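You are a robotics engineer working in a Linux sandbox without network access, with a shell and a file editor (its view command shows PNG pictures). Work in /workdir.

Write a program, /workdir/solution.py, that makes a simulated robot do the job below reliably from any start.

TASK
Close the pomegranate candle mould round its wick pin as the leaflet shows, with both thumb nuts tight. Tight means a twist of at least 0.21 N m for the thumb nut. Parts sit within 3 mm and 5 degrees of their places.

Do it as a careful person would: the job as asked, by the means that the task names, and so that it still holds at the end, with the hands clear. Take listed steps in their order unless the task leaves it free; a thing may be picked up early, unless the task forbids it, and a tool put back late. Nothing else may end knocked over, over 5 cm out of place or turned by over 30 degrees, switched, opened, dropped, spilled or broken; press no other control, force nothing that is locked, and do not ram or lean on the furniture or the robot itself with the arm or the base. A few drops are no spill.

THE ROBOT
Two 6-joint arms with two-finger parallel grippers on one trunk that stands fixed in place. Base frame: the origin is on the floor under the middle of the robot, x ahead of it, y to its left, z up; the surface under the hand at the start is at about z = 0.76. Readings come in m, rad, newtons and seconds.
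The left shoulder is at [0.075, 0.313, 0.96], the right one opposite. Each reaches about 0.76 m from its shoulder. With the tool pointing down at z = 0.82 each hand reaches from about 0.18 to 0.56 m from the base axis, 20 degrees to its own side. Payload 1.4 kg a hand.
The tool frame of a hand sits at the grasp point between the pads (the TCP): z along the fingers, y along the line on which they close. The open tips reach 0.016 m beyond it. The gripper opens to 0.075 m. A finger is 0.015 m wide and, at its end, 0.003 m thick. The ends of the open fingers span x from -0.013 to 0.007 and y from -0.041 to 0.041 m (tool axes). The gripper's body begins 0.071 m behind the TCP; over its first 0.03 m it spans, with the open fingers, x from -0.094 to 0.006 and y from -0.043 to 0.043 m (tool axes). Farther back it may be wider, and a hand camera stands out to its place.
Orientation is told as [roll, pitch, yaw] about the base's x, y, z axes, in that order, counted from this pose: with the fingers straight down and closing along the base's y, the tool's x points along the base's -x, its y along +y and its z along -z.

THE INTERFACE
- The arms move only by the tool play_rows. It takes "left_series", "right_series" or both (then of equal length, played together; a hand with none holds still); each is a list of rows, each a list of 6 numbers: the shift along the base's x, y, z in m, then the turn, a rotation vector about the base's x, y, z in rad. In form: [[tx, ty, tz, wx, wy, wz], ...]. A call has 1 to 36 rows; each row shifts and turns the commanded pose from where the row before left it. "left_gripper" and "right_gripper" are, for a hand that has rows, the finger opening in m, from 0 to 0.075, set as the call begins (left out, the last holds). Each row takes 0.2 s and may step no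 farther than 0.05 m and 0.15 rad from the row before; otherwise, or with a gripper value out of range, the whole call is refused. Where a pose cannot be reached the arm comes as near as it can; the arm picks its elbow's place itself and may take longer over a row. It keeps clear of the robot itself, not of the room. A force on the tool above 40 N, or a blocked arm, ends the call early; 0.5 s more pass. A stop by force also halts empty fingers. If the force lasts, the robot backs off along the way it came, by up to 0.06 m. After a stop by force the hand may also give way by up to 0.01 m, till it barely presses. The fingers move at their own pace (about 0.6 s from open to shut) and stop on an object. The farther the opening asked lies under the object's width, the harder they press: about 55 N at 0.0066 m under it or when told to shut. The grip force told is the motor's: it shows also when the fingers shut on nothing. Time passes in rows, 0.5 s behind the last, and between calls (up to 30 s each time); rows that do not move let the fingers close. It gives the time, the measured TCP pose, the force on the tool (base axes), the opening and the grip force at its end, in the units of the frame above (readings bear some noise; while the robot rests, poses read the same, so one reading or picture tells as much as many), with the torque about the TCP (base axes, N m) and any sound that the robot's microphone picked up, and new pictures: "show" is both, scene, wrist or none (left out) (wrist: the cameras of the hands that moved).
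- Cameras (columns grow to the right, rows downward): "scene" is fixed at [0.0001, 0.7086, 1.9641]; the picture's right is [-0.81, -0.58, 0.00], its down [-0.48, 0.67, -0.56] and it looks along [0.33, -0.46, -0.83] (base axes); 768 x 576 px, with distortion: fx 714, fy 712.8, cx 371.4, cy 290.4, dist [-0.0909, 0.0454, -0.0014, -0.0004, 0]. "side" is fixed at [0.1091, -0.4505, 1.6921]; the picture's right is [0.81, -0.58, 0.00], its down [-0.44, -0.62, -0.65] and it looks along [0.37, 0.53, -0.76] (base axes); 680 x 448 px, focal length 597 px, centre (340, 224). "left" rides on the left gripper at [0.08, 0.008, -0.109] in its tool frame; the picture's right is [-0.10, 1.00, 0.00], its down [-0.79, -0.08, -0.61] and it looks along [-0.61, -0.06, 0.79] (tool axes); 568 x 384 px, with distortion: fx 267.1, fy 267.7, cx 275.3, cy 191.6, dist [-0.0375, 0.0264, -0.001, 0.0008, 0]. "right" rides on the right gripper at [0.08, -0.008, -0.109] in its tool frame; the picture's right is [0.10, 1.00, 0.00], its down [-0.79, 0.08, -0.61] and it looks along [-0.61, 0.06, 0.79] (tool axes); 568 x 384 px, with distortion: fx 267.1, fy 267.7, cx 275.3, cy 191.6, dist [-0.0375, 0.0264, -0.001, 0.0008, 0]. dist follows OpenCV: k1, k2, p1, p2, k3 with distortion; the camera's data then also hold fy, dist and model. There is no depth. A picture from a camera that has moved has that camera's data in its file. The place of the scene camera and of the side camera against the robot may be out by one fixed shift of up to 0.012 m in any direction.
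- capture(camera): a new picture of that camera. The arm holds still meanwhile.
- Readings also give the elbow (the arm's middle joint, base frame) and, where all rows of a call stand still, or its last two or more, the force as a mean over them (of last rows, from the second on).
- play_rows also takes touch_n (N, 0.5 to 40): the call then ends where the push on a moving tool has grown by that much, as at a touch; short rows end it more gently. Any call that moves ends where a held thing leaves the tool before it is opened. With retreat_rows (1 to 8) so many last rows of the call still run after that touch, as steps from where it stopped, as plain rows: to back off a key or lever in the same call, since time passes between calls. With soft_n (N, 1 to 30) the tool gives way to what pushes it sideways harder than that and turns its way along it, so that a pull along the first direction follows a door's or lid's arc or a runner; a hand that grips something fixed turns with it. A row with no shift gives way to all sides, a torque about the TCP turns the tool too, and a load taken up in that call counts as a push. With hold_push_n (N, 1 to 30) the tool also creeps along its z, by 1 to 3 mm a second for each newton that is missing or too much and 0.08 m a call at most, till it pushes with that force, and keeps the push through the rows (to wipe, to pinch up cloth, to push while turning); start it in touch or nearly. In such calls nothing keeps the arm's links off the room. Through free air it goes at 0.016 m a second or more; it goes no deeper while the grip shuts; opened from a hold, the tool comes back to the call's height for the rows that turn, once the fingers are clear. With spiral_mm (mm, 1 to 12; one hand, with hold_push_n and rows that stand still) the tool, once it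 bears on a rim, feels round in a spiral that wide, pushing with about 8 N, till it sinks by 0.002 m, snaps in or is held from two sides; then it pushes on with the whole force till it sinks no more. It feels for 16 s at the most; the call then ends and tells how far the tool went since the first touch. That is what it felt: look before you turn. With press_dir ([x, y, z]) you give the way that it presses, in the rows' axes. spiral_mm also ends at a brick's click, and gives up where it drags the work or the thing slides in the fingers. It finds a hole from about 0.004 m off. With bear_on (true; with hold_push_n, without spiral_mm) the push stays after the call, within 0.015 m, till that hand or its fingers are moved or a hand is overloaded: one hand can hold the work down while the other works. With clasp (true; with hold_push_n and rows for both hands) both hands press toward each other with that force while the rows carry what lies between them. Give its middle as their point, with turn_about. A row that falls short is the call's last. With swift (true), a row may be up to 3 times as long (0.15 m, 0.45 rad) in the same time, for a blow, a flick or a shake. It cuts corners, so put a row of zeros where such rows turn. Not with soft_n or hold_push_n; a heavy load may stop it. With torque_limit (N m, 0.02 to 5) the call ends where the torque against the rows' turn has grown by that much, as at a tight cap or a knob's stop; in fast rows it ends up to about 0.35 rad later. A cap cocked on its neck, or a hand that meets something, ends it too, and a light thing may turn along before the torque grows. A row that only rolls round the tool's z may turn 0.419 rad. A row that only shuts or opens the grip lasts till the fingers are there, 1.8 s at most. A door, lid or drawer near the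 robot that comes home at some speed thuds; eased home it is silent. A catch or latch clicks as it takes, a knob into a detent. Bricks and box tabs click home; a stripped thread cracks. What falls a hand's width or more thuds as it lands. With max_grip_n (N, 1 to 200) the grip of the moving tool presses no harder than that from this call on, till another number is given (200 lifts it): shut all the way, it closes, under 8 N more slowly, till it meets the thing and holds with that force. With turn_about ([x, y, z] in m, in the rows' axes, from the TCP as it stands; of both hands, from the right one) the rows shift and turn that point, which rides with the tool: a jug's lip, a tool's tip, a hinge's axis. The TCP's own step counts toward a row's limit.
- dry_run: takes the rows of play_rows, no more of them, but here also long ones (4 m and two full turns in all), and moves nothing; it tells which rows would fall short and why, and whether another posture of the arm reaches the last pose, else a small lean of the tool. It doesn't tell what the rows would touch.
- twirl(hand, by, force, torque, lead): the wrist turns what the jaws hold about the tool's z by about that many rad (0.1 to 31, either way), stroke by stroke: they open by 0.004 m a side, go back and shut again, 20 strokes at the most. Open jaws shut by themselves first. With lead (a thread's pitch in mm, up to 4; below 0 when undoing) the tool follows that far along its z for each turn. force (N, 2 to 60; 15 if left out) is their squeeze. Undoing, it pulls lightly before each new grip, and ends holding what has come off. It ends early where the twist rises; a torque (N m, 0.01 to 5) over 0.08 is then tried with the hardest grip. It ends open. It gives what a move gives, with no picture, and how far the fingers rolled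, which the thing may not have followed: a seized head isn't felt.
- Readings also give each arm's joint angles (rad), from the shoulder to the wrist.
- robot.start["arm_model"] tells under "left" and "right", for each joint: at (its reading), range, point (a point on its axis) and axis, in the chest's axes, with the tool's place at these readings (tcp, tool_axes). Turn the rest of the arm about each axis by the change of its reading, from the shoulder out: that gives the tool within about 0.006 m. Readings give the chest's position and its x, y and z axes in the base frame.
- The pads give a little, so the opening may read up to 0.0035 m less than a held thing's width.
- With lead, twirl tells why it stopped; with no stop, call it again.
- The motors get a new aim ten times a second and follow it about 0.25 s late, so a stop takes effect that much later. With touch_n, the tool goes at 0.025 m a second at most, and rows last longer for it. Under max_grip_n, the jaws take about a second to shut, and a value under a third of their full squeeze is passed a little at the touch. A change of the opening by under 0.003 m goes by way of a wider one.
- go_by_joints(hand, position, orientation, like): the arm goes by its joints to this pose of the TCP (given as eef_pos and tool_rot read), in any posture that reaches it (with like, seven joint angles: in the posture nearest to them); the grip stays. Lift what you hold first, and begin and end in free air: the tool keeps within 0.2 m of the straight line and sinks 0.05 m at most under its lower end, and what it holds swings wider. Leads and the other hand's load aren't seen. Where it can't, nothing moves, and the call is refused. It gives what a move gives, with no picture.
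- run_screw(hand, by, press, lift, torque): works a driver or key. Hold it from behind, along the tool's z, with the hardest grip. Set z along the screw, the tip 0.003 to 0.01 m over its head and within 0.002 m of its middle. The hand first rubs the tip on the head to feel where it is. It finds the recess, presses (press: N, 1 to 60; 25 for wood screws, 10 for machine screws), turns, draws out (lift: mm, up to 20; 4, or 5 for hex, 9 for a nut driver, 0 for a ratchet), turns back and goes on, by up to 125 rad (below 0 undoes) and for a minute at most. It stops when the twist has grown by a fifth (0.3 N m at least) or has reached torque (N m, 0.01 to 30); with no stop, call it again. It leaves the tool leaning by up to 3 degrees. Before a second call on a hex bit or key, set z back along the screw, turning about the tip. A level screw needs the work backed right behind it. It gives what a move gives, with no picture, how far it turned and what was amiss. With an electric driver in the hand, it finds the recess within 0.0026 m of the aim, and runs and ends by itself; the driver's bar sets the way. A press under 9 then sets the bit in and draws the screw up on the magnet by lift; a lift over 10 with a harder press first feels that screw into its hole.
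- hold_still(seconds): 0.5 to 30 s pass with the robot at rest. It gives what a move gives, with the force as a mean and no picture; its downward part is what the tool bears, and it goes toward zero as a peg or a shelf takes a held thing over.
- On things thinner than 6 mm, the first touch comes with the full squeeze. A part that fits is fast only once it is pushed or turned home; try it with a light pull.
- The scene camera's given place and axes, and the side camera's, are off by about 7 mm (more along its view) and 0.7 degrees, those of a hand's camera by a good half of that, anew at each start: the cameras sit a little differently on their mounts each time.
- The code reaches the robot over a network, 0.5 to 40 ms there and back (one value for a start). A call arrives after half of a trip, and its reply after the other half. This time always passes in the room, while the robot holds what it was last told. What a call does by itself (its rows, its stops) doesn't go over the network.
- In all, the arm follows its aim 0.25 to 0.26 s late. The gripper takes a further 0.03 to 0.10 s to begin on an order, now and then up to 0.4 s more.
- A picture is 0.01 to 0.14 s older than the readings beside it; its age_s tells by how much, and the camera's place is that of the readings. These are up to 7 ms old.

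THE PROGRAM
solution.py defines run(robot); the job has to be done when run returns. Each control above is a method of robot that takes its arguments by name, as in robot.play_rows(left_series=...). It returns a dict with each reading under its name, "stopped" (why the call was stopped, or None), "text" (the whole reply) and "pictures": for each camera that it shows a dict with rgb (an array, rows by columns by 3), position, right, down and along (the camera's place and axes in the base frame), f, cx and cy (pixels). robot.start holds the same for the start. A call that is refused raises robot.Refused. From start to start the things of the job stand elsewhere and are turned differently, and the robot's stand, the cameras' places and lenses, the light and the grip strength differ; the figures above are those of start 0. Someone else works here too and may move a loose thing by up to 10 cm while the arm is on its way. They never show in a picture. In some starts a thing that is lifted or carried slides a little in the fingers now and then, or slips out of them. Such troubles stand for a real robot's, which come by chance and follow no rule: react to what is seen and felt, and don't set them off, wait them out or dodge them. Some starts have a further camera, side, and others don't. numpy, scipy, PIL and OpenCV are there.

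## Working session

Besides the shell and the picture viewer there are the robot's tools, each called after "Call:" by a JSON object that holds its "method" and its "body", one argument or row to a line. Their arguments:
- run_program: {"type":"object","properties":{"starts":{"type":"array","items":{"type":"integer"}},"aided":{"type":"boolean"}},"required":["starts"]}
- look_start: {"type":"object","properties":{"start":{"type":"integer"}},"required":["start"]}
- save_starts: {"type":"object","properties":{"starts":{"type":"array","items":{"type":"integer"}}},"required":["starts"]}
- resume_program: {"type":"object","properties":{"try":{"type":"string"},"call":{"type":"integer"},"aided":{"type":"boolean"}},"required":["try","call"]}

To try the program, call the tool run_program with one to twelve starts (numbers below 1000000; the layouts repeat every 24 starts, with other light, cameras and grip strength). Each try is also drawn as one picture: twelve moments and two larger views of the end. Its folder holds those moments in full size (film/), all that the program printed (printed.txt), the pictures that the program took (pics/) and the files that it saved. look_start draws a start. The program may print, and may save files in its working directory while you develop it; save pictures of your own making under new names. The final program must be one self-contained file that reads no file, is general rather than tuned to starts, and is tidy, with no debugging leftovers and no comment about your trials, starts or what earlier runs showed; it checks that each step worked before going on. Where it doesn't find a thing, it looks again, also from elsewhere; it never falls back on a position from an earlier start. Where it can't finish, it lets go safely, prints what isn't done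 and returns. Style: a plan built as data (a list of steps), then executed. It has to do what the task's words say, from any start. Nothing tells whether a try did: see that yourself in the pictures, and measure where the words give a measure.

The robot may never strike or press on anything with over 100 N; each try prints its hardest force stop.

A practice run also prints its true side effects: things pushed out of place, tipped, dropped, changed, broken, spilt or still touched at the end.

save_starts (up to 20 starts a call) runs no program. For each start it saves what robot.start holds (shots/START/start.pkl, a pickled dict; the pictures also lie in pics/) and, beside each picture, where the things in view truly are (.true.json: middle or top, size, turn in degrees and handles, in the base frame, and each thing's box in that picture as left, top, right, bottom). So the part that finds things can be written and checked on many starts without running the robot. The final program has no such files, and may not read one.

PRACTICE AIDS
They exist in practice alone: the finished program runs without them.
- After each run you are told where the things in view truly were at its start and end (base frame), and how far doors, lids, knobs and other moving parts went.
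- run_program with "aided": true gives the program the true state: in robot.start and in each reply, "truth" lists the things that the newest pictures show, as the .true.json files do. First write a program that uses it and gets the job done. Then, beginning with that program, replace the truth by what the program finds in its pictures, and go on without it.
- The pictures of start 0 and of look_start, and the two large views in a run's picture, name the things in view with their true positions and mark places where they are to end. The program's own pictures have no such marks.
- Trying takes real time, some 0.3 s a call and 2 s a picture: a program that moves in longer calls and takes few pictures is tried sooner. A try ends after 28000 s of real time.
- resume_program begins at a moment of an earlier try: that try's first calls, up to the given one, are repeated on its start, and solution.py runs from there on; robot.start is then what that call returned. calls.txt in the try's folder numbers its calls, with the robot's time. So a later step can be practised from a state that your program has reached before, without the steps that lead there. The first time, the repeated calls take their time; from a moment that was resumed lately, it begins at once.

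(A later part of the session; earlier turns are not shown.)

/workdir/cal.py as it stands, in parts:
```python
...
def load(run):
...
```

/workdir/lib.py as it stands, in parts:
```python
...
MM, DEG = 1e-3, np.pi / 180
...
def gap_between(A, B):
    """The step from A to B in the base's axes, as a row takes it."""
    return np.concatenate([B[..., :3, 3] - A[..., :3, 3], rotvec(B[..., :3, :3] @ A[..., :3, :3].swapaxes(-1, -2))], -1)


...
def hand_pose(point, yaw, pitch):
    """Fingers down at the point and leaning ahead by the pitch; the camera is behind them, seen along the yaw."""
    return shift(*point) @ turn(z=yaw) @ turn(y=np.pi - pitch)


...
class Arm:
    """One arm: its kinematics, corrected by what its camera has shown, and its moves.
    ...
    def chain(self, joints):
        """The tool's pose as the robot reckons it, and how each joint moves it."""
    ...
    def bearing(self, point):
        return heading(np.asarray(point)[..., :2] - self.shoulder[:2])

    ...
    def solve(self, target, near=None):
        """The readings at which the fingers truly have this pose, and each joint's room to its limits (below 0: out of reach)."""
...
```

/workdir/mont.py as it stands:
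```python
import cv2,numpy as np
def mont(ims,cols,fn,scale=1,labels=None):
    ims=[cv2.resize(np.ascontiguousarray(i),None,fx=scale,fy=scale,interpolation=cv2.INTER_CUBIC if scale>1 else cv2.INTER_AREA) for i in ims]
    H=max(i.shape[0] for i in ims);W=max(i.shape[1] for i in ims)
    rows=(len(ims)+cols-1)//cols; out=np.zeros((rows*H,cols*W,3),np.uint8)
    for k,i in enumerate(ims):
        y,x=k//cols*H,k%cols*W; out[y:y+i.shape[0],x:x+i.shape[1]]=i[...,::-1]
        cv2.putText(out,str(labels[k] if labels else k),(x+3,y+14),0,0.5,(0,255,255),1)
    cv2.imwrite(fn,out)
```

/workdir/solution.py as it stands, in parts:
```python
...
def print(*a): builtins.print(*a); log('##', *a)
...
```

```bash
cd /workdir; grep -n -E "STEP|##|STOP|grasp|TEXT" runs/026_start4/log.txt | cut -c1-220 | head -60; echo; awk '/STEP put the lower/{f=1} f' runs/026_start4/log.txt | head -50 | cut -c1-200
```

```text
2:[0] == STEP measure the left hand 0s
5:[1] == STEP measure the right hand 1s
8:[2] == STEP get the left arm's bearings 2s
23:[20] == STEP get the right arm's bearings 29s
38:[39] == STEP find the parts 64s
66:[65] == STEP put the lower half over the studs 112s
67:[65]  grasp lower mould half left lean30 [-20.   0.  30.] (-0.32, 0.07500000000000001) 0.7s
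82:[87] ##    put aside lower mould half
83:[88]    STOP stopped in row 27 (left hand): the force on the tool passed its limit at 60 N (the readings are from after the stop); the commanded pose is 
84:[89] ## To put the lower half over the studs: the left hand was stopped on its way.
85:[90] ##    put aside lower mould half
86:[91]    STOP stopped in row 6 (left hand): the force on the tool passed its limit at 40 N (the readings are from after the stop); the commanded pose is n
87:[92] ## To put the lower half over the studs: the left hand was stopped on its way.
88:[93] ##    put aside lower mould half
89:[94]    STOP stopped in row 5 (left hand): the force on the tool passed its limit at 55 N (the readings are from after the stop); the commanded pose is n
90:[95] ## To put the lower half over the studs: the left hand was stopped on its way.
91:[96] ##    put aside lower mould half
92:[97]    STOP stopped in row 5 (left hand): the force on the tool passed its limit at 41 N (the readings are from after the stop); the commanded pose is n
93:[98] ## To put the lower half over the studs: the left hand was stopped on its way.
94:[99] ##    put aside lower mould half
95:[100]    STOP stopped in row 5 (left hand): the force on the tool passed its limit at 44 N (the readings are from after the stop); the commanded pose is n
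96:[101] ## To put the lower half over the studs: the left hand was stopped on its way.
97:[102] ##    put aside lower mould half
98:[103]    STOP stopped in row 5 (left hand): the force on the tool passed its limit at 40 N (the readings are from after the stop); the commanded pose is n
99:[104] ## To put the lower half over the studs: the left hand was stopped on its way.
100:[104] == STEP take the hands away 181s
101:[105] ##    put aside lower mould half
103:[109]    STOP stopped in row 14 (left hand): the force on the tool passed its limit at 43 N (the readings are from after the stop); the commanded pose is 
105:[114] ## Not done: put the lower half over the studs; stand the wick pin in the lower half; close the mould with the upper half; start the first thumb nut; start the second thumb nut; tighten the first thumb nut; tig
106:[114] ## 18:22:05 calls 114 pics 26 real 205s (moves 139, pics 22)

[65] == STEP put the lower half over the studs 112s
[65]  grasp lower mould half left lean30 [-20.   0.  30.] (-0.32, 0.07500000000000001) 0.7s
[69]  look l [637.7 210.7 861.2]
[69]     lower mou m0.83 s0.69 [ 1.2  0.3  1.2  1.  -0.2  0.1] sur1.0 err[  9.7 -11.5  -1.3] tilt 0.6/0
[70]   line z838.5 T lag[ 1.1 -1.1  1.4  0.3 -0.2 -0. ] F[-0.2  0.1  1.2] Tz0.02 w75.2 e43
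[72]  look l [641.2 209.9 838.5]
[72]     lower mou m0.83 s0.72 [-1.  -0.6 -0.8 -0.2  0.2 -0.2] sur1.7 err[ 10.2 -11.7  -1.9] tilt 0.4/0
[73]   line z814.7 T lag[ 0.9 -0.1 -1.9 -0.3  0.  -0.3] F[-6.4 -0.5 -1.1] Tz0.00 w75.2 e46
[75]  look l [641.6 210.7 814.9]
[75]     lower mou m0.78 s0.88 [ 1.4 -0.4 -0.2  0.   0.1  0.1] sur3.1 err[ 11.1 -10.6  -1.6] tilt 0.5/0
[76]   line z805.5 T lag[-0.9 -0.7  1.8 -0.2  0.1 -0.3] F[-0.1  0.9 -0.5] Tz0.02 w75.2 e48
[79]   line z798.8 T lag[ 0.1 -0.4  2.1 -0.2 -0.1 -0.3] F[0.5 0.3 0.4] Tz-0.01 w75.2 e49
[80]   grip w63.9
[81]   line z815.7  lag[-3.7  1.8 -6.   0.4  1.2  0.2] F[ 4.6 -0.3 -2.9] Tz0.00 w62.0 e46
[87]  look l [623.9 213.8 873.3]
[87]     held m0.30 [0. 0. 0. 0. 0. 0.] w61.9 err[ 26.5 -10.4   6. ] tilt 6.2/3
[87] ##    put aside lower mould half
[88]    STOP stopped in row 27 (left hand): the force on the tool passed its limit at 60 N (the readings are from after the stop); the commanded pose is 
[89] ## To put the lower half over the studs: the left hand was stopped on its way.
[90] ##    put aside lower mould half
[91]    STOP stopped in row 6 (left hand): the force on the tool passed its limit at 40 N (the readings are from after the stop); the commanded pose is n
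[92] ## To put the lower half over the studs: the left hand was stopped on its way.
[93] ##    put aside lower mould half
[94]    STOP stopped in row 5 (left hand): the force on the tool passed its limit at 55 N (the readings are from after the stop); the commanded pose is n
[95] ## To put the lower half over the studs: the left hand was stopped on its way.
[96] ##    put aside lower mould half
[97]    STOP stopped in row 5 (left hand): the force on the tool passed its limit at 41 N (the readings are from after the stop); the commanded pose is n
[98] ## To put the lower half over the studs: the left hand was stopped on its way.
[99] ##    put aside lower mould half
[100]    STOP stopped in row 5 (left hand): the force on the tool passed its limit at 44 N (the readings are from after the stop); the commanded pose is n
[101] ## To put the lower half over the studs: the left hand was stopped on its way.
[102] ##    put aside lower mould half
[103]    STOP stopped in row 5 (left hand): the force on the tool passed its limit at 40 N (the readings are from after the stop); the commanded pose is n
[104] ## To put the lower half over the studs: the left hand was stopped on its way.
[104] == STEP take the hands away 181s
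[105] ##    put aside lower mould half
[107]   line z834.3  lag[ 20.4 -36.1  30.9  -9.2  -5.5   0.4] F[ 1.2 -3.3 25.2] Tz0.18 w58.0 e105
[109]    STOP stopped in row 14 (left hand): the force on the tool passed its limit at 43 N (the readings are from after the stop); the commanded pose is 
[110]   line z831.3 T lag[-0.  -0.1  0.2  0.   0.  -0. ] F[-5.9  3.3 17.7] Tz0.12 w58.0 e104
[114] ## Not done: put the lower half over the studs; stand the wick pin in the lower half; close the mould with the upper half; start the first thumb nut; start the second thumb nut; tighten the firs
[114] ## 18:22:05 calls 114 pics 26 real 205s (moves 139, pics 22)
```

```bash
cd /workdir; cat mo.py; ls runs/026_start4 | head -50; ls runs/026_start4/film
```

```text
import sys,glob,cv2
from mont import mont
run=glob.glob('runs/'+sys.argv[1]+'*')[0]; fs=sorted(glob.glob(run+'/o*.jpg'))
sel=[f for f in fs if len(sys.argv)<5 or any(k in f.split('/')[-1] for k in sys.argv[4:])]
mont([cv2.imread(f)[...,::-1] for f in sel],int(sys.argv[2]),'v/a.png',float(sys.argv[3]),[f.split('/')[-1][:-4] for f in sel])
calls.txt
film
film.png
log.txt
o001.jpg
o002.jpg
o005.jpg
o008.jpg
o011.jpg
o014.jpg
o017.jpg
o020.jpg
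o024.jpg
o027.jpg
o030.jpg
o033.jpg
o036.jpg
o039.jpg
o043.jpg
o046.jpg
o049.jpg
o052.jpg
o056.jpg
o059.jpg
o062.jpg
o065.jpg
o069.jpg
o072.jpg
o075.jpg
o087.jpg
pics
printed.txt
solution.py
v001.pkl
v002.pkl
v005.pkl
v008.pkl
v011.pkl
v014.pkl
v017.pkl
v020.pkl
v024.pkl
v027.pkl
v030.pkl
v033.pkl
v036.pkl
v039.pkl
v043.pkl
v046.pkl
v049.pkl
00_0s.png
01_17s.png
02_36s.png
03_47s.png
04_58s.png
05_79s.png
06_93s.png
07_118s.png
08_132s.png
09_151s.png
10_183s.png
11_201s.png
```

View /workdir/runs/026_start4/film.png

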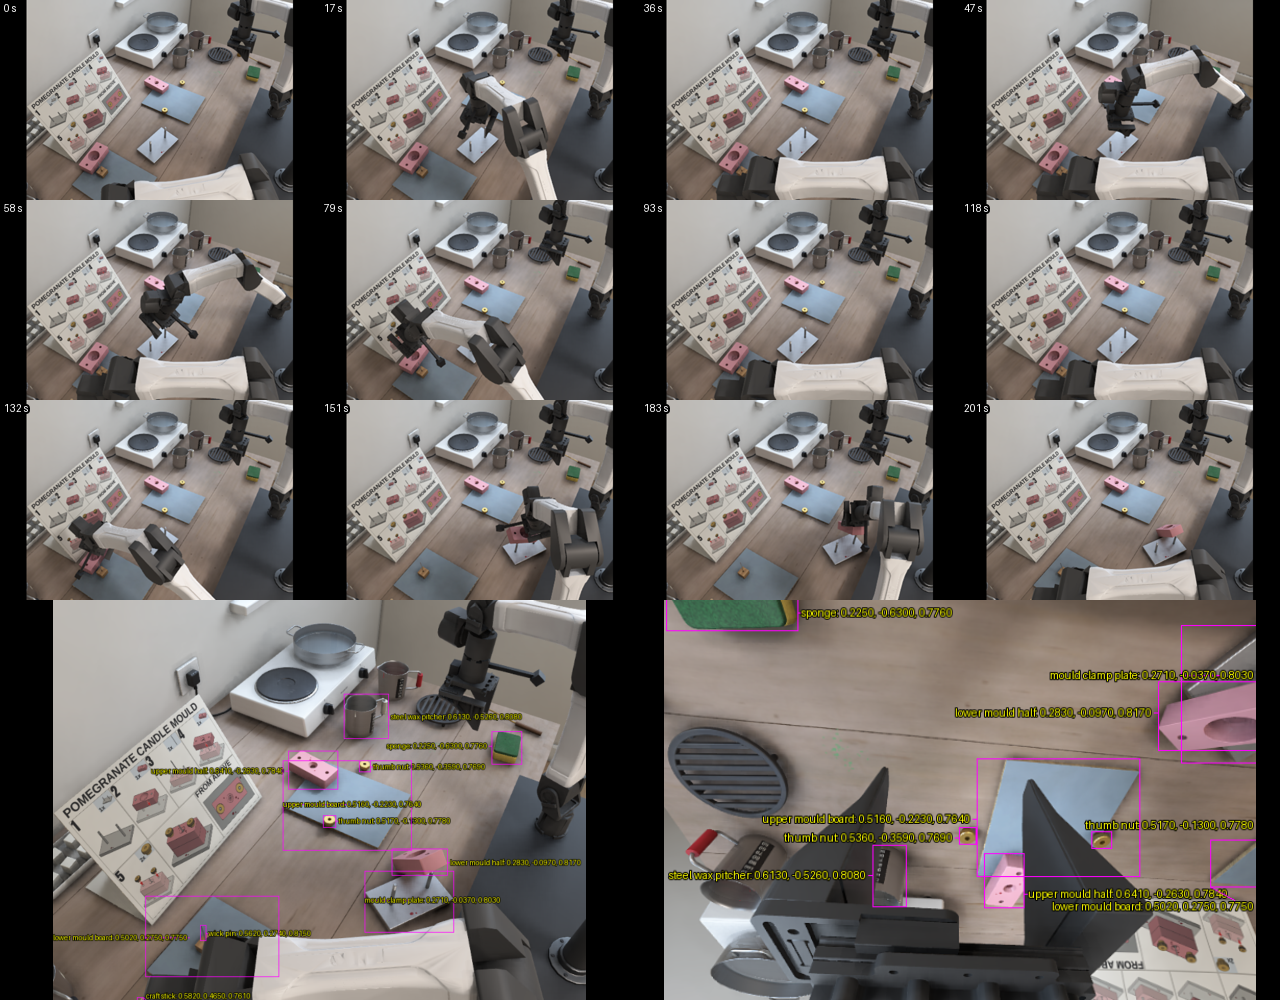

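```bash
cd /workdir; sed -n 80,92p runs/026_start4/calls.txt | cut -c1-900; python3 mo.py 026_start4 2 0.6 o075 o087
```

```text
80 135.9 s play_rows
81 138.0 s play_rows
82 141.5 s play_rows
83 142.2 s play_rows
84 143.0 s play_rows
85 143.7 s play_rows
86 144.4 s play_rows
87 144.4 s capture
88 151.0 s play_rows
89 152.0 s hold_still
90 153.7 s play_rows
91 156.1 s play_rows
92 157.1 s hold_still
```

View /workdir/v/a.png

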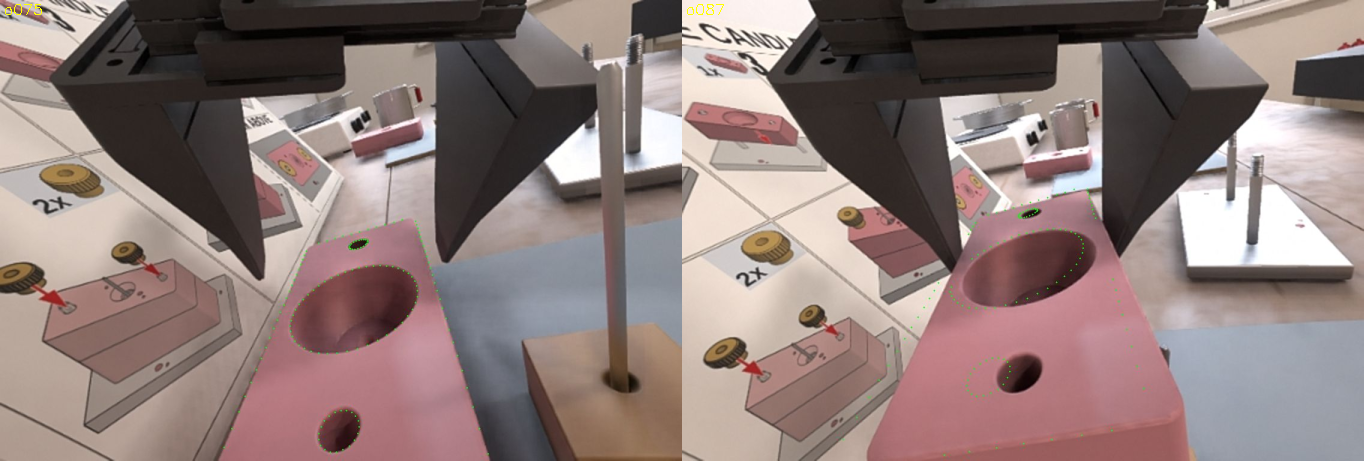

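```bash
cd /workdir; for s in 28 1 2 7 9 23 10; do echo "=== $s"; grep -n -E "##|STOP|grasp |TEXT" runs/026_start$s/log.txt | cut -c1-200 | head -40; done
```

```text
=== 28
69:[69]  grasp lower mould half left lean30 [-20.   0.  30.] (-0.32, 0.07500000000000001) 1.0s
84:[90] ##    put aside lower mould half
86:[94]    STOP stopped in row 6 (left hand): the force on the tool passed its limit at 40 N (the readings are from after the stop); the commanded pose is n
93:[104]  grasp lower mould half left lean10 [ 0.  0. 30.] (0, 0.07500000000000001) 0.7s
128:[143]  grasp wick pin left lean20 [ 0.  0. 55.] (0, 0.02) 1.6s
174:[189]  grasp upper mould half right lean30 [ 0.  0. 20.] (0, 0.07500000000000001) 1.4s
189:[207] ##    put aside upper mould half
190:[209]    TEXT right hand out of reach, approached as far as the arm can: row 1 (row 1: the arm would meet the robot's body; short by 0.008 m and 0.0 rad)
192:[211]    TEXT right hand out of reach, approached as far as the arm can: row 4 (row 4: the arm would meet the robot's body; short by 0.004 m and 0.0 rad)
199:[220]  grasp upper mould half right lean20 [ 0.  0. 27.] (0, 0.07500000000000001) 0.6s
236:[259]  grasp thumb nut right lean10 [-0.8 -1.4 22.4] (0, 0.045) 1.8s
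270:[297]  grasp thumb nut right lean30 [-2.4 -4.1 21.2] (0, 0.045) 1.2s
369:[426]    STOP stopped in row 17 (right hand): the torque grew by the amount asked; the commanded pose is now the measured one
472:[553]    STOP stopped in row 13 (left hand): the torque grew by the amount asked; the commanded pose is now the measured one
578:[652] ## The mould is closed and both thumb nuts are tight.
579:[652] ## 18:41:43 calls 652 pics 95 real 1354s (moves 1195, pics 70)
=== 1
83:[80]  grasp lower mould half left lean15 [ 0.  0. 30.] (0, 0.07500000000000001) 0.7s
121:[123]  grasp wick pin left lean15 [ 0.  0. 55.] (0, 0.02) 1.8s
176:[175]  grasp upper mould half right lean5 [ 0.  0. 20.] (0, 0.07500000000000001) 1.3s
191:[193] ##    put aside upper mould half
199:[206]  grasp upper mould half left lean10 [ 0.  0. 27.] (0, 0.07500000000000001) 0.4s
202:[210] ## To close the mould with the upper half: the upper mould half isn't where it was.
208:[218]  grasp upper mould half left lean10 [ 0.  0. 27.] (0, 0.07500000000000001) 0.5s
209:[219]    TEXT left hand out of reach, approached as far as the arm can: row 6 (row 6: the arm would meet the robot's body; short by 0.009 m and 0.0 rad)
212:[222]    TEXT left hand out of reach, approached as far as the arm can: row 1 (row 1: the arm would meet the robot's body; short by 0.007 m and 0.0 rad)
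216:[225]    TEXT left hand out of reach, approached as far as the arm can: row 1 (row 1: the arm would meet the robot's body; short by 0.008 m and 0.0 rad)
220:[228]    TEXT left hand out of reach, approached as far as the arm can: row 1 (row 1: the arm would meet the robot's body; short by 0.008 m and 0.0 rad)
222:[230]    TEXT left hand out of reach, approached as far as the arm can: row 1 (row 1: the arm would meet the robot's body; short by 0.004 m and 0.0 rad)
225:[231] ## To close the mould with the upper half: the fingers missed the upper mould half.
226:[234]    TEXT left hand out of reach, approached as far as the arm can: row 16 (row 16: joint 4 at its end (1 is at the shoulder); short by 0.02 m and 0.052 rad)
232:[241]  grasp upper mould half left lean10 [ 0.  0. 27.] (0, 0.07500000000000001) 0.6s
233:[243]    TEXT left hand out of reach, approached as far as the arm can: row 3 (row 3: joint 4 at its end (1 is at the shoulder); short by 0.01 m and 0.035 rad)
236:[247]    TEXT left hand out of reach, approached as far as the arm can: row 7 (row 7: the arm would meet the robot's body; short by 0.006 m and 0.017 rad)
240:[250]    TEXT left hand out of reach, approached as far as the arm can: row 1 (row 1: the arm would meet the robot's body; short by 0.008 m and 0.017 rad)
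244:[253]    TEXT left hand out of reach, approached as far as the arm can: row 1 (row 1: the arm would meet the robot's body; short by 0.007 m and 0.0 rad)
246:[255]    TEXT left hand out of reach, approached as far as the arm can: row 1 (row 1: the arm would meet the robot's body; short by 0.004 m and 0.0 rad)
249:[256] ## To close the mould with the upper half: the fingers missed the upper mould half.
250:[259]    TEXT left hand out of reach, approached as far as the arm can: row 25 (row 25: joint 4 at its end (1 is at the shoulder); short by 0.01 m and 0.035 rad)
256:[266]  grasp upper mould half left lean10 [ 0.  0. 27.] (0, 0.07500000000000001) 0.6s
259:[271]    TEXT left hand out of reach, approached as far as the arm can: row 11 (row 11: the arm would meet the robot's body; short by 0.008 m and 0.017 rad)
263:[274]    TEXT left hand out of reach, approached as far as the arm can: row 1 (row 1: the arm would meet the robot's body; short by 0.006 m and 0.0 rad)
267:[277]    TEXT left hand out of reach, approached as far as the arm can: row 1 (row 1: the arm would meet the robot's body; short by 0.008 m and 0.0 rad)
269:[279]    TEXT left hand out of reach, approached as far as the arm can: row 1 (row 1: the arm would meet the robot's body; short by 0.004 m and 0.0 rad)
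272:[280] ## To close the mould with the upper half: the fingers missed the upper mould half.
273:[283]    TEXT left hand out of reach, approached as far as the arm can: row 25 (row 25: joint 4 at its end (1 is at the shoulder); short by 0.009 m and 0.017 rad)
281:[294]  grasp upper mould half left lean10 [ 0.  0. 27.] (0, 0.07500000000000001) 0.6s
284:[299]    TEXT left hand out of reach, approached as far as the arm can: row 12 (row 12: the arm would meet the robot's body; short by 0.008 m and 0.017 rad)
288:[302]    TEXT left hand out of reach, approached as far as the arm can: row 1 (row 1: the arm would meet the robot's body; short by 0.008 m and 0.017 rad)
292:[305]    TEXT left hand out of reach, approached as far as the arm can: row 1 (row 1: the arm would meet the robot's body; short by 0.007 m and 0.017 rad)
294:[307]    TEXT left hand out of reach, approached as far as the arm can: row 1 (row 1: the arm would meet the robot's body; short by 0.003 m and 0.0 rad)
297:[308] ## To close the mould with the upper half: the fingers missed the upper mould half.
298:[311]    TEXT left hand out of reach, approached as far as the arm can: row 25 (row 25: joint 4 at its end (1 is at the shoulder); short by 0.009 m and 0.035 rad)
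304:[318]  grasp upper mould half left lean10 [ 0.  0. 27.] (0, 0.07500000000000001) 0.5s
307:[323]    TEXT left hand out of reach, approached as far as the arm can: row 13 (row 13: the arm would meet the robot's body; short by 0.008 m and 0.017 rad)
311:[326]    TEXT left hand out of reach, approached as far as the arm can: row 1 (row 1: the arm would meet the robot's body; short by 0.008 m and 0.017 rad)
315:[329]    TEXT left hand out of reach, approached as far as the arm can: row 1 (row 1: the arm would meet the robot's body; short by 0.007 m and 0.017 rad)
=== 2
71:[84]  grasp lower mould half left lean20 [ 0.  0. 30.] (0, 0.07500000000000001) 0.8s
106:[123]  grasp wick pin left lean15 [ 0.  0. 55.] (0, 0.02) 1.7s
258:[281] ## To stand the wick pin in the lower half: the wick pin keeps leaning.
345:[368]  grasp upper mould half right lean35 [ 0.  0. 27.] (0, 0.07500000000000001) 0.5s
383:[409]  grasp thumb nut right lean20 [-2.8 -1.6 21.9] (0, 0.045) 1.3s
417:[447]  grasp thumb nut right lean30 [-4.7  0.  21.2] (0, 0.045) 1.2s
432:[464] ##    put aside thumb nut
440:[477]  grasp thumb nut left lean10 [-1.6  0.6 22.4] (0, 0.045) 1.3s
539:[608]    STOP stopped in row 13 (right hand): the torque grew by the amount asked; the commanded pose is now the measured one
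574:[646]    STOP stopped in row 2 (right hand): the torque grew by the amount asked; the commanded pose is now the measured one
681:[776]    STOP stopped in row 14 (left hand): the torque grew by the amount asked; the commanded pose is now the measured one
750:[837] ## To leave the wick pin upright: the wick pin isn't in the mould.
764:[849] ## To leave the wick pin upright: the wick pin isn't in the mould.
778:[861] ## To leave the wick pin upright: the wick pin isn't in the mould.
792:[873] ## To leave the wick pin upright: the wick pin isn't in the mould.
806:[885] ## To leave the wick pin upright: the wick pin isn't in the mould.
820:[897] ## To leave the wick pin upright: the wick pin isn't in the mould.
822:[898] ## Not done: leave the wick pin upright.
823:[898] ## 18:46:24 calls 898 pics 155 real 1605s (moves 1406, pics 106)
=== 7
73:[83]  grasp lower mould half left lean30 [-20.   0.  30.] (0, 0.07500000000000001) 0.6s
108:[125]  grasp wick pin left lean20 [ 0.  0. 55.] (0, 0.02) 1.6s
154:[170]  grasp upper mould half right lean15 [ 0.  0. 27.] (0, 0.07500000000000001) 0.7s
191:[210]  grasp thumb nut right lean30 [-4.5 -1.6 21.2] (0, 0.045) 1.2s
225:[248]  grasp thumb nut right lean20 [-2.1 -2.5 21.9] (0, 0.045) 1.4s
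324:[375]    STOP stopped in row 14 (right hand): the torque grew by the amount asked; the commanded pose is now the measured one
423:[499]    STOP stopped in row 13 (left hand): the torque grew by the amount asked; the commanded pose is now the measured one
607:[682] ## To leave the wick pin upright: the wick pin keeps leaning.
728:[808] ## To leave the wick pin upright: the wick pin keeps leaning.
767:[846] ## The mould is closed and both thumb nuts are tight.
768:[846] ## 18:44:54 calls 846 pics 147 real 1516s (moves 1321, pics 100)
=== 9
79:[92]  grasp lower mould half left lean10 [ 0.  0. 30.] (0, 0.07500000000000001) 1.3s
114:[133]  grasp wick pin left lean15 [ 0.  0. 55.] (0, 0.02) 1.4s
241:[260]  grasp upper mould half left lean35 [ 0.  0. 27.] (0, 0.07500000000000001) 0.7s
278:[299]  grasp thumb nut right lean25 [-3.8 -1.4 21.6] (0, 0.045) 1.5s
312:[338]  grasp thumb nut right lean30 [-4.1 -2.4 21.2] (0, 0.045) 1.2s
324:[351] ## To start the second thumb nut: the fingers missed the thumb nut.
330:[359]  grasp thumb nut right lean30 [-4.1 -2.4 21.2] (0, 0.045) 1.0s
429:[489]    STOP stopped in row 12 (left hand): the torque grew by the amount asked; the commanded pose is now the measured one
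526:[608]    STOP stopped in row 14 (left hand): the torque grew by the amount asked; the commanded pose is now the measured one
638:[712] ## The mould is closed and both thumb nuts are tight.
639:[712] ## 18:42:10 calls 712 pics 114 real 1410s (moves 1237, pics 81)
=== 23
77:[89]  grasp lower mould half left lean0 [ 0.  0. 30.] (0, 0.07500000000000001) 0.7s
112:[129]  grasp wick pin left lean15 [ 0.  0. 55.] (0, 0.02) 1.6s
182:[199]  grasp upper mould half right lean5 [ 0.  0. 20.] (0, 0.07500000000000001) 1.1s
197:[217] ##    put aside upper mould half
205:[230]  grasp upper mould half left lean0 [ 0.  0. 27.] (0, 0.07500000000000001) 0.4s
243:[271]  grasp thumb nut left lean35 [-3.5  4.2 20.8] (0, 0.045) 1.9s
255:[284] ## To start the first thumb nut: the fingers missed the thumb nut.
256:[285]    TEXT left hand out of reach, approached as far as the arm can: row 1 (row 1: the arm can't take that pose from this posture; short by 0.0 m and 0.052 rad)
263:[292]  grasp thumb nut left lean35 [-5.4 -0.9 20.8] (0, 0.045) 1.1s
297:[330]  grasp thumb nut right lean35 [-5.1 -1.9 20.8] (0, 0.045) 4.6s
303:[337] ## To start the second thumb nut: the thumb nut isn't where it was.
309:[345]  grasp thumb nut right lean25 [-3.8 -1.4 21.6] (0, 0.045) 4.3s
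324:[362] ##    put aside thumb nut
332:[375]  grasp thumb nut left lean0 [-0.  -0.  22.5] (0, 0.045) 0.9s
431:[504]    STOP stopped in row 16 (left hand): the torque grew by the amount asked; the commanded pose is now the measured one
526:[621]    STOP stopped in row 15 (left hand): the torque grew by the amount asked; the commanded pose is now the measured one
650:[738] ## The mould is closed and both thumb nuts are tight.
651:[738] ## 18:43:19 calls 738 pics 122 real 1448s (moves 1263, pics 84)
=== 10
73:[83]  grasp lower mould half left lean25 [ 0.  0. 30.] (0, 0.07500000000000001) 1.0s
108:[123]  grasp wick pin left lean20 [ 0.  0. 55.] (0, 0.02) 1.8s
178:[195]  grasp upper mould half right lean15 [ 0.  0. 27.] (0, 0.07500000000000001) 0.6s
215:[234]  grasp thumb nut right lean20 [-2.8 -1.6 21.9] (0, 0.045) 1.5s
249:[273]  grasp thumb nut right lean20 [-2.5 -2.1 21.9] (0, 0.045) 1.7s
255:[279] ## To start the second thumb nut: the thumb nut isn't where it was.
261:[287]  grasp thumb nut right lean20 [-3.2  0.  21.9] (0, 0.045) 1.4s
360:[415]    STOP stopped in row 15 (right hand): the torque grew by the amount asked; the commanded pose is now the measured one
453:[531]    STOP stopped in row 13 (left hand): the torque grew by the amount asked; the commanded pose is now the measured one
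575:[647] ## The mould is closed and both thumb nuts are tight.
576:[647] ## 18:40:43 calls 647 pics 103 real 1294s (moves 1128, pics 73)
```

```bash
cd /workdir; sed -n 176,226p runs/026_start1/log.txt | cut -c1-210; echo; sed -n 84,93p runs/026_start28/log.txt | cut -c1-210;  sed -n 186,200p runs/026_start28/log.txt | cut -c1-210; python3 mo.py 026_start1/ 3 0.42 o193 o19 o20 o21 2>/dev/null; cat off.py
```

```text
[175]  grasp upper mould half right lean5 [ 0.  0. 20.] (0, 0.07500000000000001) 1.3s
[179]  look r [ 440.6 -142.5  854.5]
[179]     upper mou m0.83 s1.00 [ 1.6 -2.  -1.  -0.9 -0.3  0.1] sur1.1 err[ 8.4  3.4 -1.9] tilt 0.5/0
[180]   line z827.3 T lag[ 0.9  0.   0.2  0.1  0.3 -0.1] F[-0.8  0.2  0.5] Tz0.04 w74.8 e79
[182]  look r [ 444.4 -142.6  827.3]
[182]     upper mou m0.82 s1.00 [ 1.1 -0.5  0.1 -0.3 -0.2 -0.1] sur1.8 err[ 8.9  3.9 -1.7] tilt 0.3/0
[183]   line z807.9 T lag[-0.2 -0.6  0.6  0.3 -0.3  0.3] F[-0.5 -0.8  1.6] Tz-0.01 w74.8 e83
[185]  look r [ 443.7 -142.6  807.4]
[185]     upper mou m0.78 s1.00 [ 1.   0.1 -0.4 -0.3 -0.1  0. ] sur1.7 err[ 8.9  4.2 -1.8] tilt 0.3/0
[186]   line z793.7 T lag[-0.3 -0.1 -0.5  0.1  0.2  0.4] F[-0.1  0.2  0.6] Tz0.02 w74.8 e83
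[188]   line z787.3 T lag[-0.5 -0.2  0.2 -0.2 -0.  -0. ] F[-2.6 -1.3  0.7] Tz0.01 w74.8 e84
[189]   grip w58.0
[190]   line z809.2  lag[ 1.5  0.  -3.  -0.1 -0.1 -0.3] F[ 2.4  0.8 -3.1] Tz0.01 w58.0 e82
[193]  look r [ 445.3 -141.6  890.8]
[193]     held m0.74 [-0.6  0.2 -0.4 -0.1 -0.1 -0.1] w58.0 err[ 7.7  4.5 -0.5] tilt 0.2/0
[193] ##    put aside upper mould half
[195]   line z790.1  lag[ 1.2  1.4 -1.2 -0.  -0.3 -0.4] F[ 0.7  0.5 -0.7] Tz-0.02 w58.0 e115
[197]   line z778.0 T lag[-0.1  0.1  2.7  0.1 -0.1 -0.1] F[1.6 0.  5.5] Tz-0.05 w58.0 e116
[203]  look r [ 268.6 -116.6  919.5]
[203]     rec pink [268.2 -75.8] low0:0.59 upp0:0.77 0.7s
[206]  look r [262.1 -81.7 891. ]
[206]     rec pink [267.1 -71.8] low0:0.42 upp0:0.77 0.6s
[206]     upper mou m0.77 s1.00 [ 0.  -0.  -0.   0.7  0.1 -0. ] sur0.2 err[ 7.7  3.5 -2.1] tilt 0.6/0
[206]  grasp upper mould half left lean10 [ 0.  0. 27.] (0, 0.07500000000000001) 0.4s
[210]  look l [269.6 -61.2 851.2]
[210]     MISS upper mou m0.09 s0.98 sur2.3
[210] ## To close the mould with the upper half: the upper mould half isn't where it was.
[215]  look l [278.5  -8.2 919.2]
[215]     rec pink [218.  -56.8] low0:0.65 upp0:0.80 0.7s
[218]  look l [215.9 -49.9 891.7]
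[218]     rec pink [216.7 -55.1] low0:0.38 upp0:0.82 0.7s
[218]     upper mou m0.82 s1.00 [ 0.  -0.1 -0.   1.   0.5  0. ] sur0.4 err[11.5  1.2  2.2] tilt 1.0/0
[218]  grasp upper mould half left lean10 [ 0.  0. 27.] (0, 0.07500000000000001) 0.5s
[219]    TEXT left hand out of reach, approached as far as the arm can: row 6 (row 6: the arm would meet the robot's body; short by 0.009 m and 0.0 rad)
[221]  look l [217.9 -67.6 874.2]
[221]     upper mou m0.80 s0.92 [-0.1  0.9 -0.1  0.3  0.  -0.2] sur0.5 err[10.7  1.   2.1] tilt 1.3/0
[222]    TEXT left hand out of reach, approached as far as the arm can: row 1 (row 1: the arm would meet the robot's body; short by 0.007 m and 0.0 rad)
[222]   line z874.2 T lag[ 1.   0.3 45.   0.4 -0.   0.5] F[-0.2  2.3  0.9] Tz0.01 w74.8 e88
[224]  look l [218.  -67.7 874.2]
[224]     upper mou m0.80 s0.92 [ 0.   0.1  0.   0.1 -0.  -0. ] sur0.1 err[10.7  1.1  2.2] tilt 1.3/0
[225]    TEXT left hand out of reach, approached as far as the arm can: row 1 (row 1: the arm would meet the robot's body; short by 0.008 m and 0.0 rad)
[225]   line z874.2 T lag[ 1.   0.2 65.   0.3 -0.1  0.5] F[-1.9  1.4  0.9] Tz0.00 w74.8 e88
[227]  look l [218.  -67.7 874.2]
[227]     upper mou m0.80 s0.92 [ 0.1  0.  -0.   0.1 -0.   0. ] sur0.3 err[10.7  1.1  2.2] tilt 1.3/0
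[228]    TEXT left hand out of reach, approached as far as the arm can: row 1 (row 1: the arm would meet the robot's body; short by 0.008 m and 0.0 rad)
[228]   line z874.2 T lag[ 1.   0.  78.   0.3 -0.1  0.5] F[-0.8  1.   0.6] Tz0.02 w74.8 e88
[230]    TEXT left hand out of reach, approached as far as the arm can: row 1 (row 1: the arm would meet the robot's body; short by 0.004 m and 0.0 rad)
[230]   line z874.2 T lag[ 1.   0.  85.   0.3 -0.1  0.5] F[-0.5  1.6  0.5] Tz0.00 w74.8 e88
[231]   grip w0.0
[231] ## To close the mould with the upper half: the fingers missed the upper mould half.
[234]    TEXT left hand out of reach, approached as far as the arm can: row 16 (row 16: joint 4 at its end (1 is at the shoulder); short by 0.02 m and 0.052 rad)

[90] ##    put aside lower mould half
[92]   line z805.5  lag[ 8.   7.1  3.5  1.5 -0.7  1.5] F[ 4.  11.8 23.5] Tz-0.39 w57.4 e114
[94]    STOP stopped in row 6 (left hand): the force on the tool passed its limit at 40 N (the readings are from after the stop); the commanded pose is n
[95]   line z801.2 T lag[ 0.1 -0.1  0.1  0.   0.  -0. ] F[-0.9  2.9  2.4] Tz-0.03 w58.1 e115
[101]  look l [204.6 -45.8 920.6]
[101]     rec pink [276.8 -61.3] low0:0.85 upp0:0.53 0.6s
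[104]  look l [269.7 -54.  890.2]
[104]     rec pink [285.2 -53. ] low0:0.85 upp0:0.54 1.2s
[104]     lower mou m0.85 s1.00 [ 0.  -0.   0.  -0.7  0.4  0. ] sur0.3 err[ 8.4 -8.1  1.6] tilt 0.7/0
[104]  grasp lower mould half left lean10 [ 0.  0. 30.] (0, 0.07500000000000001) 0.7s
[204]   line z805.9  lag[-3.   0.  -7.8 -0.   1.  -0.2] F[ 0.2 -0.6 -3.8] Tz-0.02 w57.7 e57
[207]  look r [ 639.9 -284.2  891.2]
[207]     held m0.68 [ 0.3 -0.1  0.1 -0.2 -0.1 -0.1] w57.7 err[  1.4 -21.1   1.1] tilt 0.5/1
[207] ##    put aside upper mould half
[209]    TEXT right hand out of reach, approached as far as the arm can: row 1 (row 1: the arm would meet the robot's body; short by 0.008 m and 0.0 rad)
[209]   line z809.9  lag[-2.9  2.4 18.9  0.4  0.5 -0.1] F[ 0.2 -0.4 -0.3] Tz0.01 w57.9 e122
[211]    TEXT right hand out of reach, approached as far as the arm can: row 4 (row 4: the arm would meet the robot's body; short by 0.004 m and 0.0 rad)
[211]   line z809.8 T lag[-2.9  2.4 34.8  0.3  0.5 -0.1] F[-1.5 -1.1  0.5] Tz-0.01 w57.9 e122
[217]  look r [ 265.5 -113.1  954.3]
[217]     rec pink [268.4 -61.6] low0:0.63 upp0:0.82 0.7s
[220]  look r [261.  -66.9 925.7]
[220]     rec pink [263.9 -59.4] low0:0.63 upp0:0.85 0.7s
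[220]     upper mou m0.85 s1.00 [-0.   0.  -0.   0.8  0.3  0. ] sur0.3 err[ 6.  -4.1  0.7] tilt 0.8/0
[220]  grasp upper mould half right lean20 [ 0.  0. 27.] (0, 0.07500000000000001) 0.6s
[223]  look r [266.4 -58.  887.4]
import json,pickle,glob,time,sys
from lib import *
np.set_printoptions(precision=1,suppress=True,linewidth=200)
class Fake:
    Refused=RuntimeError
    def __init__(s,n): s.start=pickle.load(open(f'shots/{n}/start.pkl','rb'))
def truths(n):
    th={}
    for f in glob.glob(f'shots/{n}/pics/*.true.json'):
        for t in json.load(open(f))['things']: th[(t['name'],tuple(t['centre']))]=t
    return list(th.values())
def mkjob(n,off=(0,0)):
    job=Job(Fake(n)); tr=truths(n)
    def P(t,h): return shift(t['centre'][0]+off[0],t['centre'][1]+off[1],t['centre'][2]-h)@turn(z=t['yaw']*DEG)
    g=lambda nm:[t for t in tr if t['name']==nm]
    job.plate.place=P(g('mould clamp plate')[0],.0425)
    if g('lower mould half'): job.lower.place=P(g('lower mould half')[0],.017)
    if g('upper mould half'): job.upper.place=P(g('upper mould half')[0],.015)
    if g('wick pin'):
        job.holder.place=P(g('wick pin')[0],.0465); job.pin.base=job.holder; job.pin.place=shift(z=.004)
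    for nut,t in zip(job.nuts,g('thumb nut')): nut.place=P(t,.009)
    for a in job.arms: a.opening=OPEN
    return job
if __name__=='__main__':
  for n in map(int,sys.argv[1:]) if sys.argv[1:] else range(24):
    job=mkjob(n); out=[]
    def go(thing,seat,moves):
        if thing.pose is None: out.append(f'{thing.name[:5]} ?'); return
        t=time.time()
        goal=job.plate.pose@seat; direct=job.least_costs(thing,goal,moves)
        try:
            arm,g,sl,op=job.choose_grasp(thing,direct)
            c=job.costs(thing,goal@thing.shape.twins,g[None],moves)[job.arms.index(arm)].min()
            e=arm.solve(shift(z=.06)@thing.pose@slanted(g,sl))[0][2]/DEG
            out.append(f"{thing.name[:3]} {arm.side[0]}{180-tilt(g)/DEG:.0f}{'s%.0f'%(sl/DEG) if sl else ''} e{e:.0f} c{c:.1f}")
        except Setback as e: out.append(f'{thing.name[:3]} NONE d{np.isfinite(direct).sum(1)}')
        thing.base,thing.place=job.plate,seat
    e=entry_over(LOWER_SEAT); go(job.lower,LOWER_SEAT,((0,0),(e+.03,0)))
    job.lower.base,job.lower.place=job.plate,LOWER_SEAT
    go(job.pin,job.pin_seat(),((0,0),(PIN_DEPTH+.04,0)))
    e=entry_over(UPPER_SEAT); go(job.upper,UPPER_SEAT,((0,0),(e+.03,0)))
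    for nut,seat in zip(job.nuts,NUT_SEATS):
        e=entry_over(seat); go(nut,seat,((e,0),(e+.03,0),(e,-FIRST_TURN/2),(e,-FIRST_TURN)))
    for nut,seat in zip(job.nuts,NUT_SEATS):
        try: arm,st=job.choose_stroke(nut,seat); out.append(f'{arm.side[0]}{len(st)}/{180-tilt(st[0])/DEG:.0f}')
        except Setback: out.append('NOSTROKE')
    cs=[job.costs(job.pin,(job.plate.pose@job.pin_seat()@turn(z=a))[None],PIN_TOP_GRASPS,LIFT,25*MM).min() for a in np.arange(0,3.1,.3)]
    print(n,' | '.join(out),'pin%.1f'%max(cs),flush=True)
```

```bash
cd /workdir
cat mk.sh build.sh; cat > x7.py <<'E'
import pickle, re
def run(robot):
    rng = np.random.default_rng(1); out = []
    arms = [Arm(robot, 'left'), Arm(robot, 'right')]
    for i in range(500):
        arm = arms[i % 2]
        y = rng.uniform(-0.28, 0.28); z = rng.uniform(0.77, 0.95)
        yaw = arm.bearing((0.27, y)) + rng.uniform(-2.2, 2.2); pitch = rng.uniform(-30, 45) * DEG
        Ts = [hand_pose((x, y, z), yaw, pitch) for x in np.arange(0.36, 0.13, -0.01)]
        q, room = arm.solve(np.array(Ts))
        ok = room.min(-1) > 0
        if not ok[:8].all(): continue
        n = int(np.argmin(ok)) if not ok.all() else len(ok)
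        way = np.linspace(arm.joints, q[0], 9)[1:]
        path = [arm.reading] + [arm.chain(j)[0] for j in list(way) + list(q[1:n])]
        rows = [gap_between(a, b).tolist() for a, b in zip(path, path[1:])]
        try: r = robot.dry_run(**{arm.side + '_series': rows})
        except robot.Refused as e: print('refused', e); continue
        if len(out) < 4: print({k: v for k, v in r.items() if k != 'pictures'})
        out.append((arm.side, np.array(Ts[:n]), q[:n], r['text']))
    pickle.dump((out, {k: v for k, v in robot.start.items() if k != 'pictures'}), open('dry.pkl', 'wb'))
    print(len(out))
E
sh build.sh; cat lib.py x7.py > solution.py
```

```text
#!/bin/bash
cd /workdir; sh build.sh; cat lib.py devfoot.py $1 > solution.py; python3 -c "import ast;ast.parse(open('solution.py').read())"
#!/bin/bash
cd /workdir; cat src/[0-9]*.py > lib.py
```

Call:
{"method": "run_program", "body": {
  "starts": [1],
  "aided": true
}}

```text
start 1: the program ran to its end; ended at 9 s after 314 calls; force stops 0; side effects: none; picture: runs/027_start1/film.png
truly, at the start (base frame, m): mould clamp plate middle [0.447, 0.057, 0.803], turned 179.0 degrees; lower mould half middle [0.437, 0.326, 0.786], turned 20.0 degrees; wick pin middle [0.543, 0.264, 0.816], turned -98.0 degrees; upper mould half middle [0.435, -0.146, 0.784], turned 59.0 degrees; thumb nut middle [0.649, -0.332, 0.769], turned -65.0 degrees; thumb nut middle [0.617, -0.204, 0.778], turned 155.0 degrees; sponge middle [0.225, -0.63, 0.776]; craft stick middle [0.47, 0.485, 0.761], turned -92.0 degrees; craft stick middle [0.483, 0.474, 0.761], turned -92.0 degrees; craft stick middle [0.497, 0.491, 0.761], turned -90.0 degrees; craft stick middle [0.512, 0.469, 0.761], turned -88.0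 degrees; craft stick middle [0.537, 0.497, 0.761], turned -81.0 degrees; lower mould board middle [0.483, 0.272, 0.775], turned -98.0 degrees; candle snuffer middle [0.257, -0.77, 0.775], turned 174.0 degrees; trivet middle [0.45, -0.71, 0.769], turned -85.0 degrees; kitchen scale tare button middle [0.164, 0.775, 0.779], slid to -0.0 (shut 0.0, open 0.002)
truly, at the end (base frame, m): mould clamp plate middle [0.447, 0.057, 0.803], turned 179.0 degrees; lower mould half middle [0.437, 0.326, 0.786], turned 20.0 degrees; wick pin middle [0.543, 0.264, 0.816], turned -98.0 degrees; upper mould half middle [0.435, -0.146, 0.784], turned 59.0 degrees; thumb nut middle [0.649, -0.332, 0.769], turned -65.0 degrees; thumb nut middle [0.617, -0.204, 0.778], turned 155.0 degrees; sponge middle [0.225, -0.63, 0.776]; craft stick middle [0.47, 0.485, 0.761], turned -92.0 degrees; craft stick middle [0.483, 0.474, 0.761], turned -92.0 degrees; craft stick middle [0.497, 0.491, 0.761], turned -90.0 degrees; craft stick middle [0.512, 0.469, 0.761], turned -88.0 degrees; craft stick middle [0.537, 0.497, 0.761], turned -81.0 degrees; lower mould board middle [0.483, 0.272, 0.775], turned -98.0 degrees; candle snuffer middle [0.257, -0.77, 0.775], turned 174.0 degrees; trivet middle [0.45, -0.71, 0.769], turned -85.0 degrees; kitchen scale tare button middle [0.164, 0.775, 0.779], slid to -0.0 (shut 0.0, open 0.002)
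truly, parts that move: kitchen scale tare button slides from 0 (shut) to 2 (open) mm: -0 at the start, -0 to -0 on the way, -0 at the end
ould meet the robot's body; short by 0.011 m and 0.0 rad; no clear posture reaches the last pose from here)", 'truth': [{'name': 'mould clamp plate', 'centre': [0.447, 0.057, 0.803], 'size': [0.16, 0.1, 0.085], 'yaw': 179.0, 'tilt': 0, 'foot_top_z': [0.76, 0.845]}, {'name': 'lower mould half', 'centre': [0.437, 0.326, 0.786], 'size': [0.122, 0.058, 0.034], 'yaw': 20.0, 'tilt': 0, 'foot_top_z': [0.769, 0.803]}, {'name': 'wick pin', 'centre': [0.543, 0.264, 0.816], 'size': [0.003, 0.003, 0.085], 'yaw': -98.0, 'tilt': 1, 'foot_top_z': [0.773, 0.858]}, {'name': 'upper mould half', 'centre': [0.435, -0.146, 0.784], 'size': [0.122, 0.058, 0.03], 'yaw': 59.0, 'tilt': 0, 'foot_top_z': [0.769, 0.799]}, {'name': 'thumb nut', 'centre': [0.649, -0.332, 0.769], 'size': [0.028, 0.027, 0.018], 'yaw': -65.0, 'tilt': 3, 'foot_top_z': [0.759, 0.779]}, {'name': 'thumb nut', 'centre': [0.617, -0.204, 0.778], 'size': [0.028, 0.027, 0.018], 'yaw': 155.0, 'tilt': 0, 'foot_top_z': [0.769, 0.787]}, {'name': 'sponge', 'centre': [0.225, -0.63, 0.776], 'corners': [[0.261, -0.67, 0.763], [0.248, -0.581, 0.763], [0.189, -0.59, 0.777], [0.201, -0.679, 0.789]], 'top_z': 0.792}, {'name': 'craft stick', 'centre': [0.47, 0.485, 0.761], 'size': [0.113, 0.01, 0.002], 'yaw': -92.0, 'tilt': 0, 'foot_top_z': [0.76, 0.762]}, {'name': 'craft stick', 'centre': [0.483, 0.474, 0.761], 'size': [0.113, 0.01, 0.002], 'yaw': -92.0, 'tilt': 0, 'foot_top_z': [0.76, 0.762]}, {'name': 'craft stick', 'centre': [0.497, 0.491, 0.761], 'size': [0.113, 0.01, 0.002], 'yaw': -90.0, 'tilt': 0, 'foot_top_z': [0.76, 0.762]}, {'name': 'craft stick', 'centre': [0.512, 0.469, 0.761], 'size': [0.113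, 0.01, 0.002], 'yaw': -88.0, 'tilt': 0, 'foot_top_z': [0.76, 0.762]}, {'name': 'craft stick', 'centre': [0.537, 0.497, 0.761], 'size': [0.113, 0.01, 0.002], 'yaw': -81.0, 'tilt': 0, 'foot_top_z': [0.76, 0.762]}, {'name': 'lower mould board', 'centre': [0.483, 0.272, 0.775], 'size': [0.2, 0.26, 0.031], 'yaw': -98.0, 'tilt': 0, 'foot_top_z': [0.76, 0.791]}, {'name': 'candle snuffer', 'centre': [0.257, -0.77, 0.775], 'size': [0.215, 0.029, 0.032], 'yaw': 174.0, 'tilt': 0, 'foot_top_z': [0.759, 0.792]}, {'name': 'trivet', 'centre': [0.45, -0.71, 0.769], 'size': [0.15, 0.15, 0.018], 'yaw': -85.0, 'tilt': 0, 'foot_top_z': [0.76, 0.778]}, {'name': 'kitchen scale tare button', 'centre': [0.164, 0.775, 0.779], 'handles': [[0.164, 0.775, 0.781]], 'moves': 'slides', 'axis': [0.0, 0.0, -1.0], 'now': -0.0, 'shut_open': [0.0, 0.002]}]}
314
```

```bash
cd /workdir; cat > d1.py <<'E'
import pickle,re
from lib import *
np.set_printoptions(precision=3,suppress=True,linewidth=200)
out,start=pickle.load(open('runs/027_start1/dry.pkl','rb'))
for o in out[:6]: print(o[0],len(o[1]),o[3][:500])
E
python3 d1.py
```

```text
right 23 right hand would fall short: row 23, 24, 25, 26, 27, 28, 29, 30 (row 23: the arm would meet the robot's body; short by 0.005 m and 0.0 rad; no clear posture reaches the last pose from here)
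left 23 left hand would fall short: row 25, 26, 27, 28, 29, 30 (row 25: the arm would meet the robot's body; short by 0.004 m and 0.0 rad; no clear posture reaches the last pose from here)
right 23 every row is in reach
right 23 right hand would fall short: row 21, 22, 23, 24, 25, 26, 27, 28, 29, 30 (row 21: the arm would meet the robot's body; short by 0.011 m and 0.0 rad; no clear posture reaches the last pose from here)
left 23 left hand would fall short: row 27, 28, 29, 30 (row 27: the arm would meet the robot's body; short by 0.005 m and 0.0 rad; no clear posture reaches the last pose from here; it does with the tool turned by [0.192, 0.175, -0.035] rad about the base axes)
left 23 every row is in reach
```

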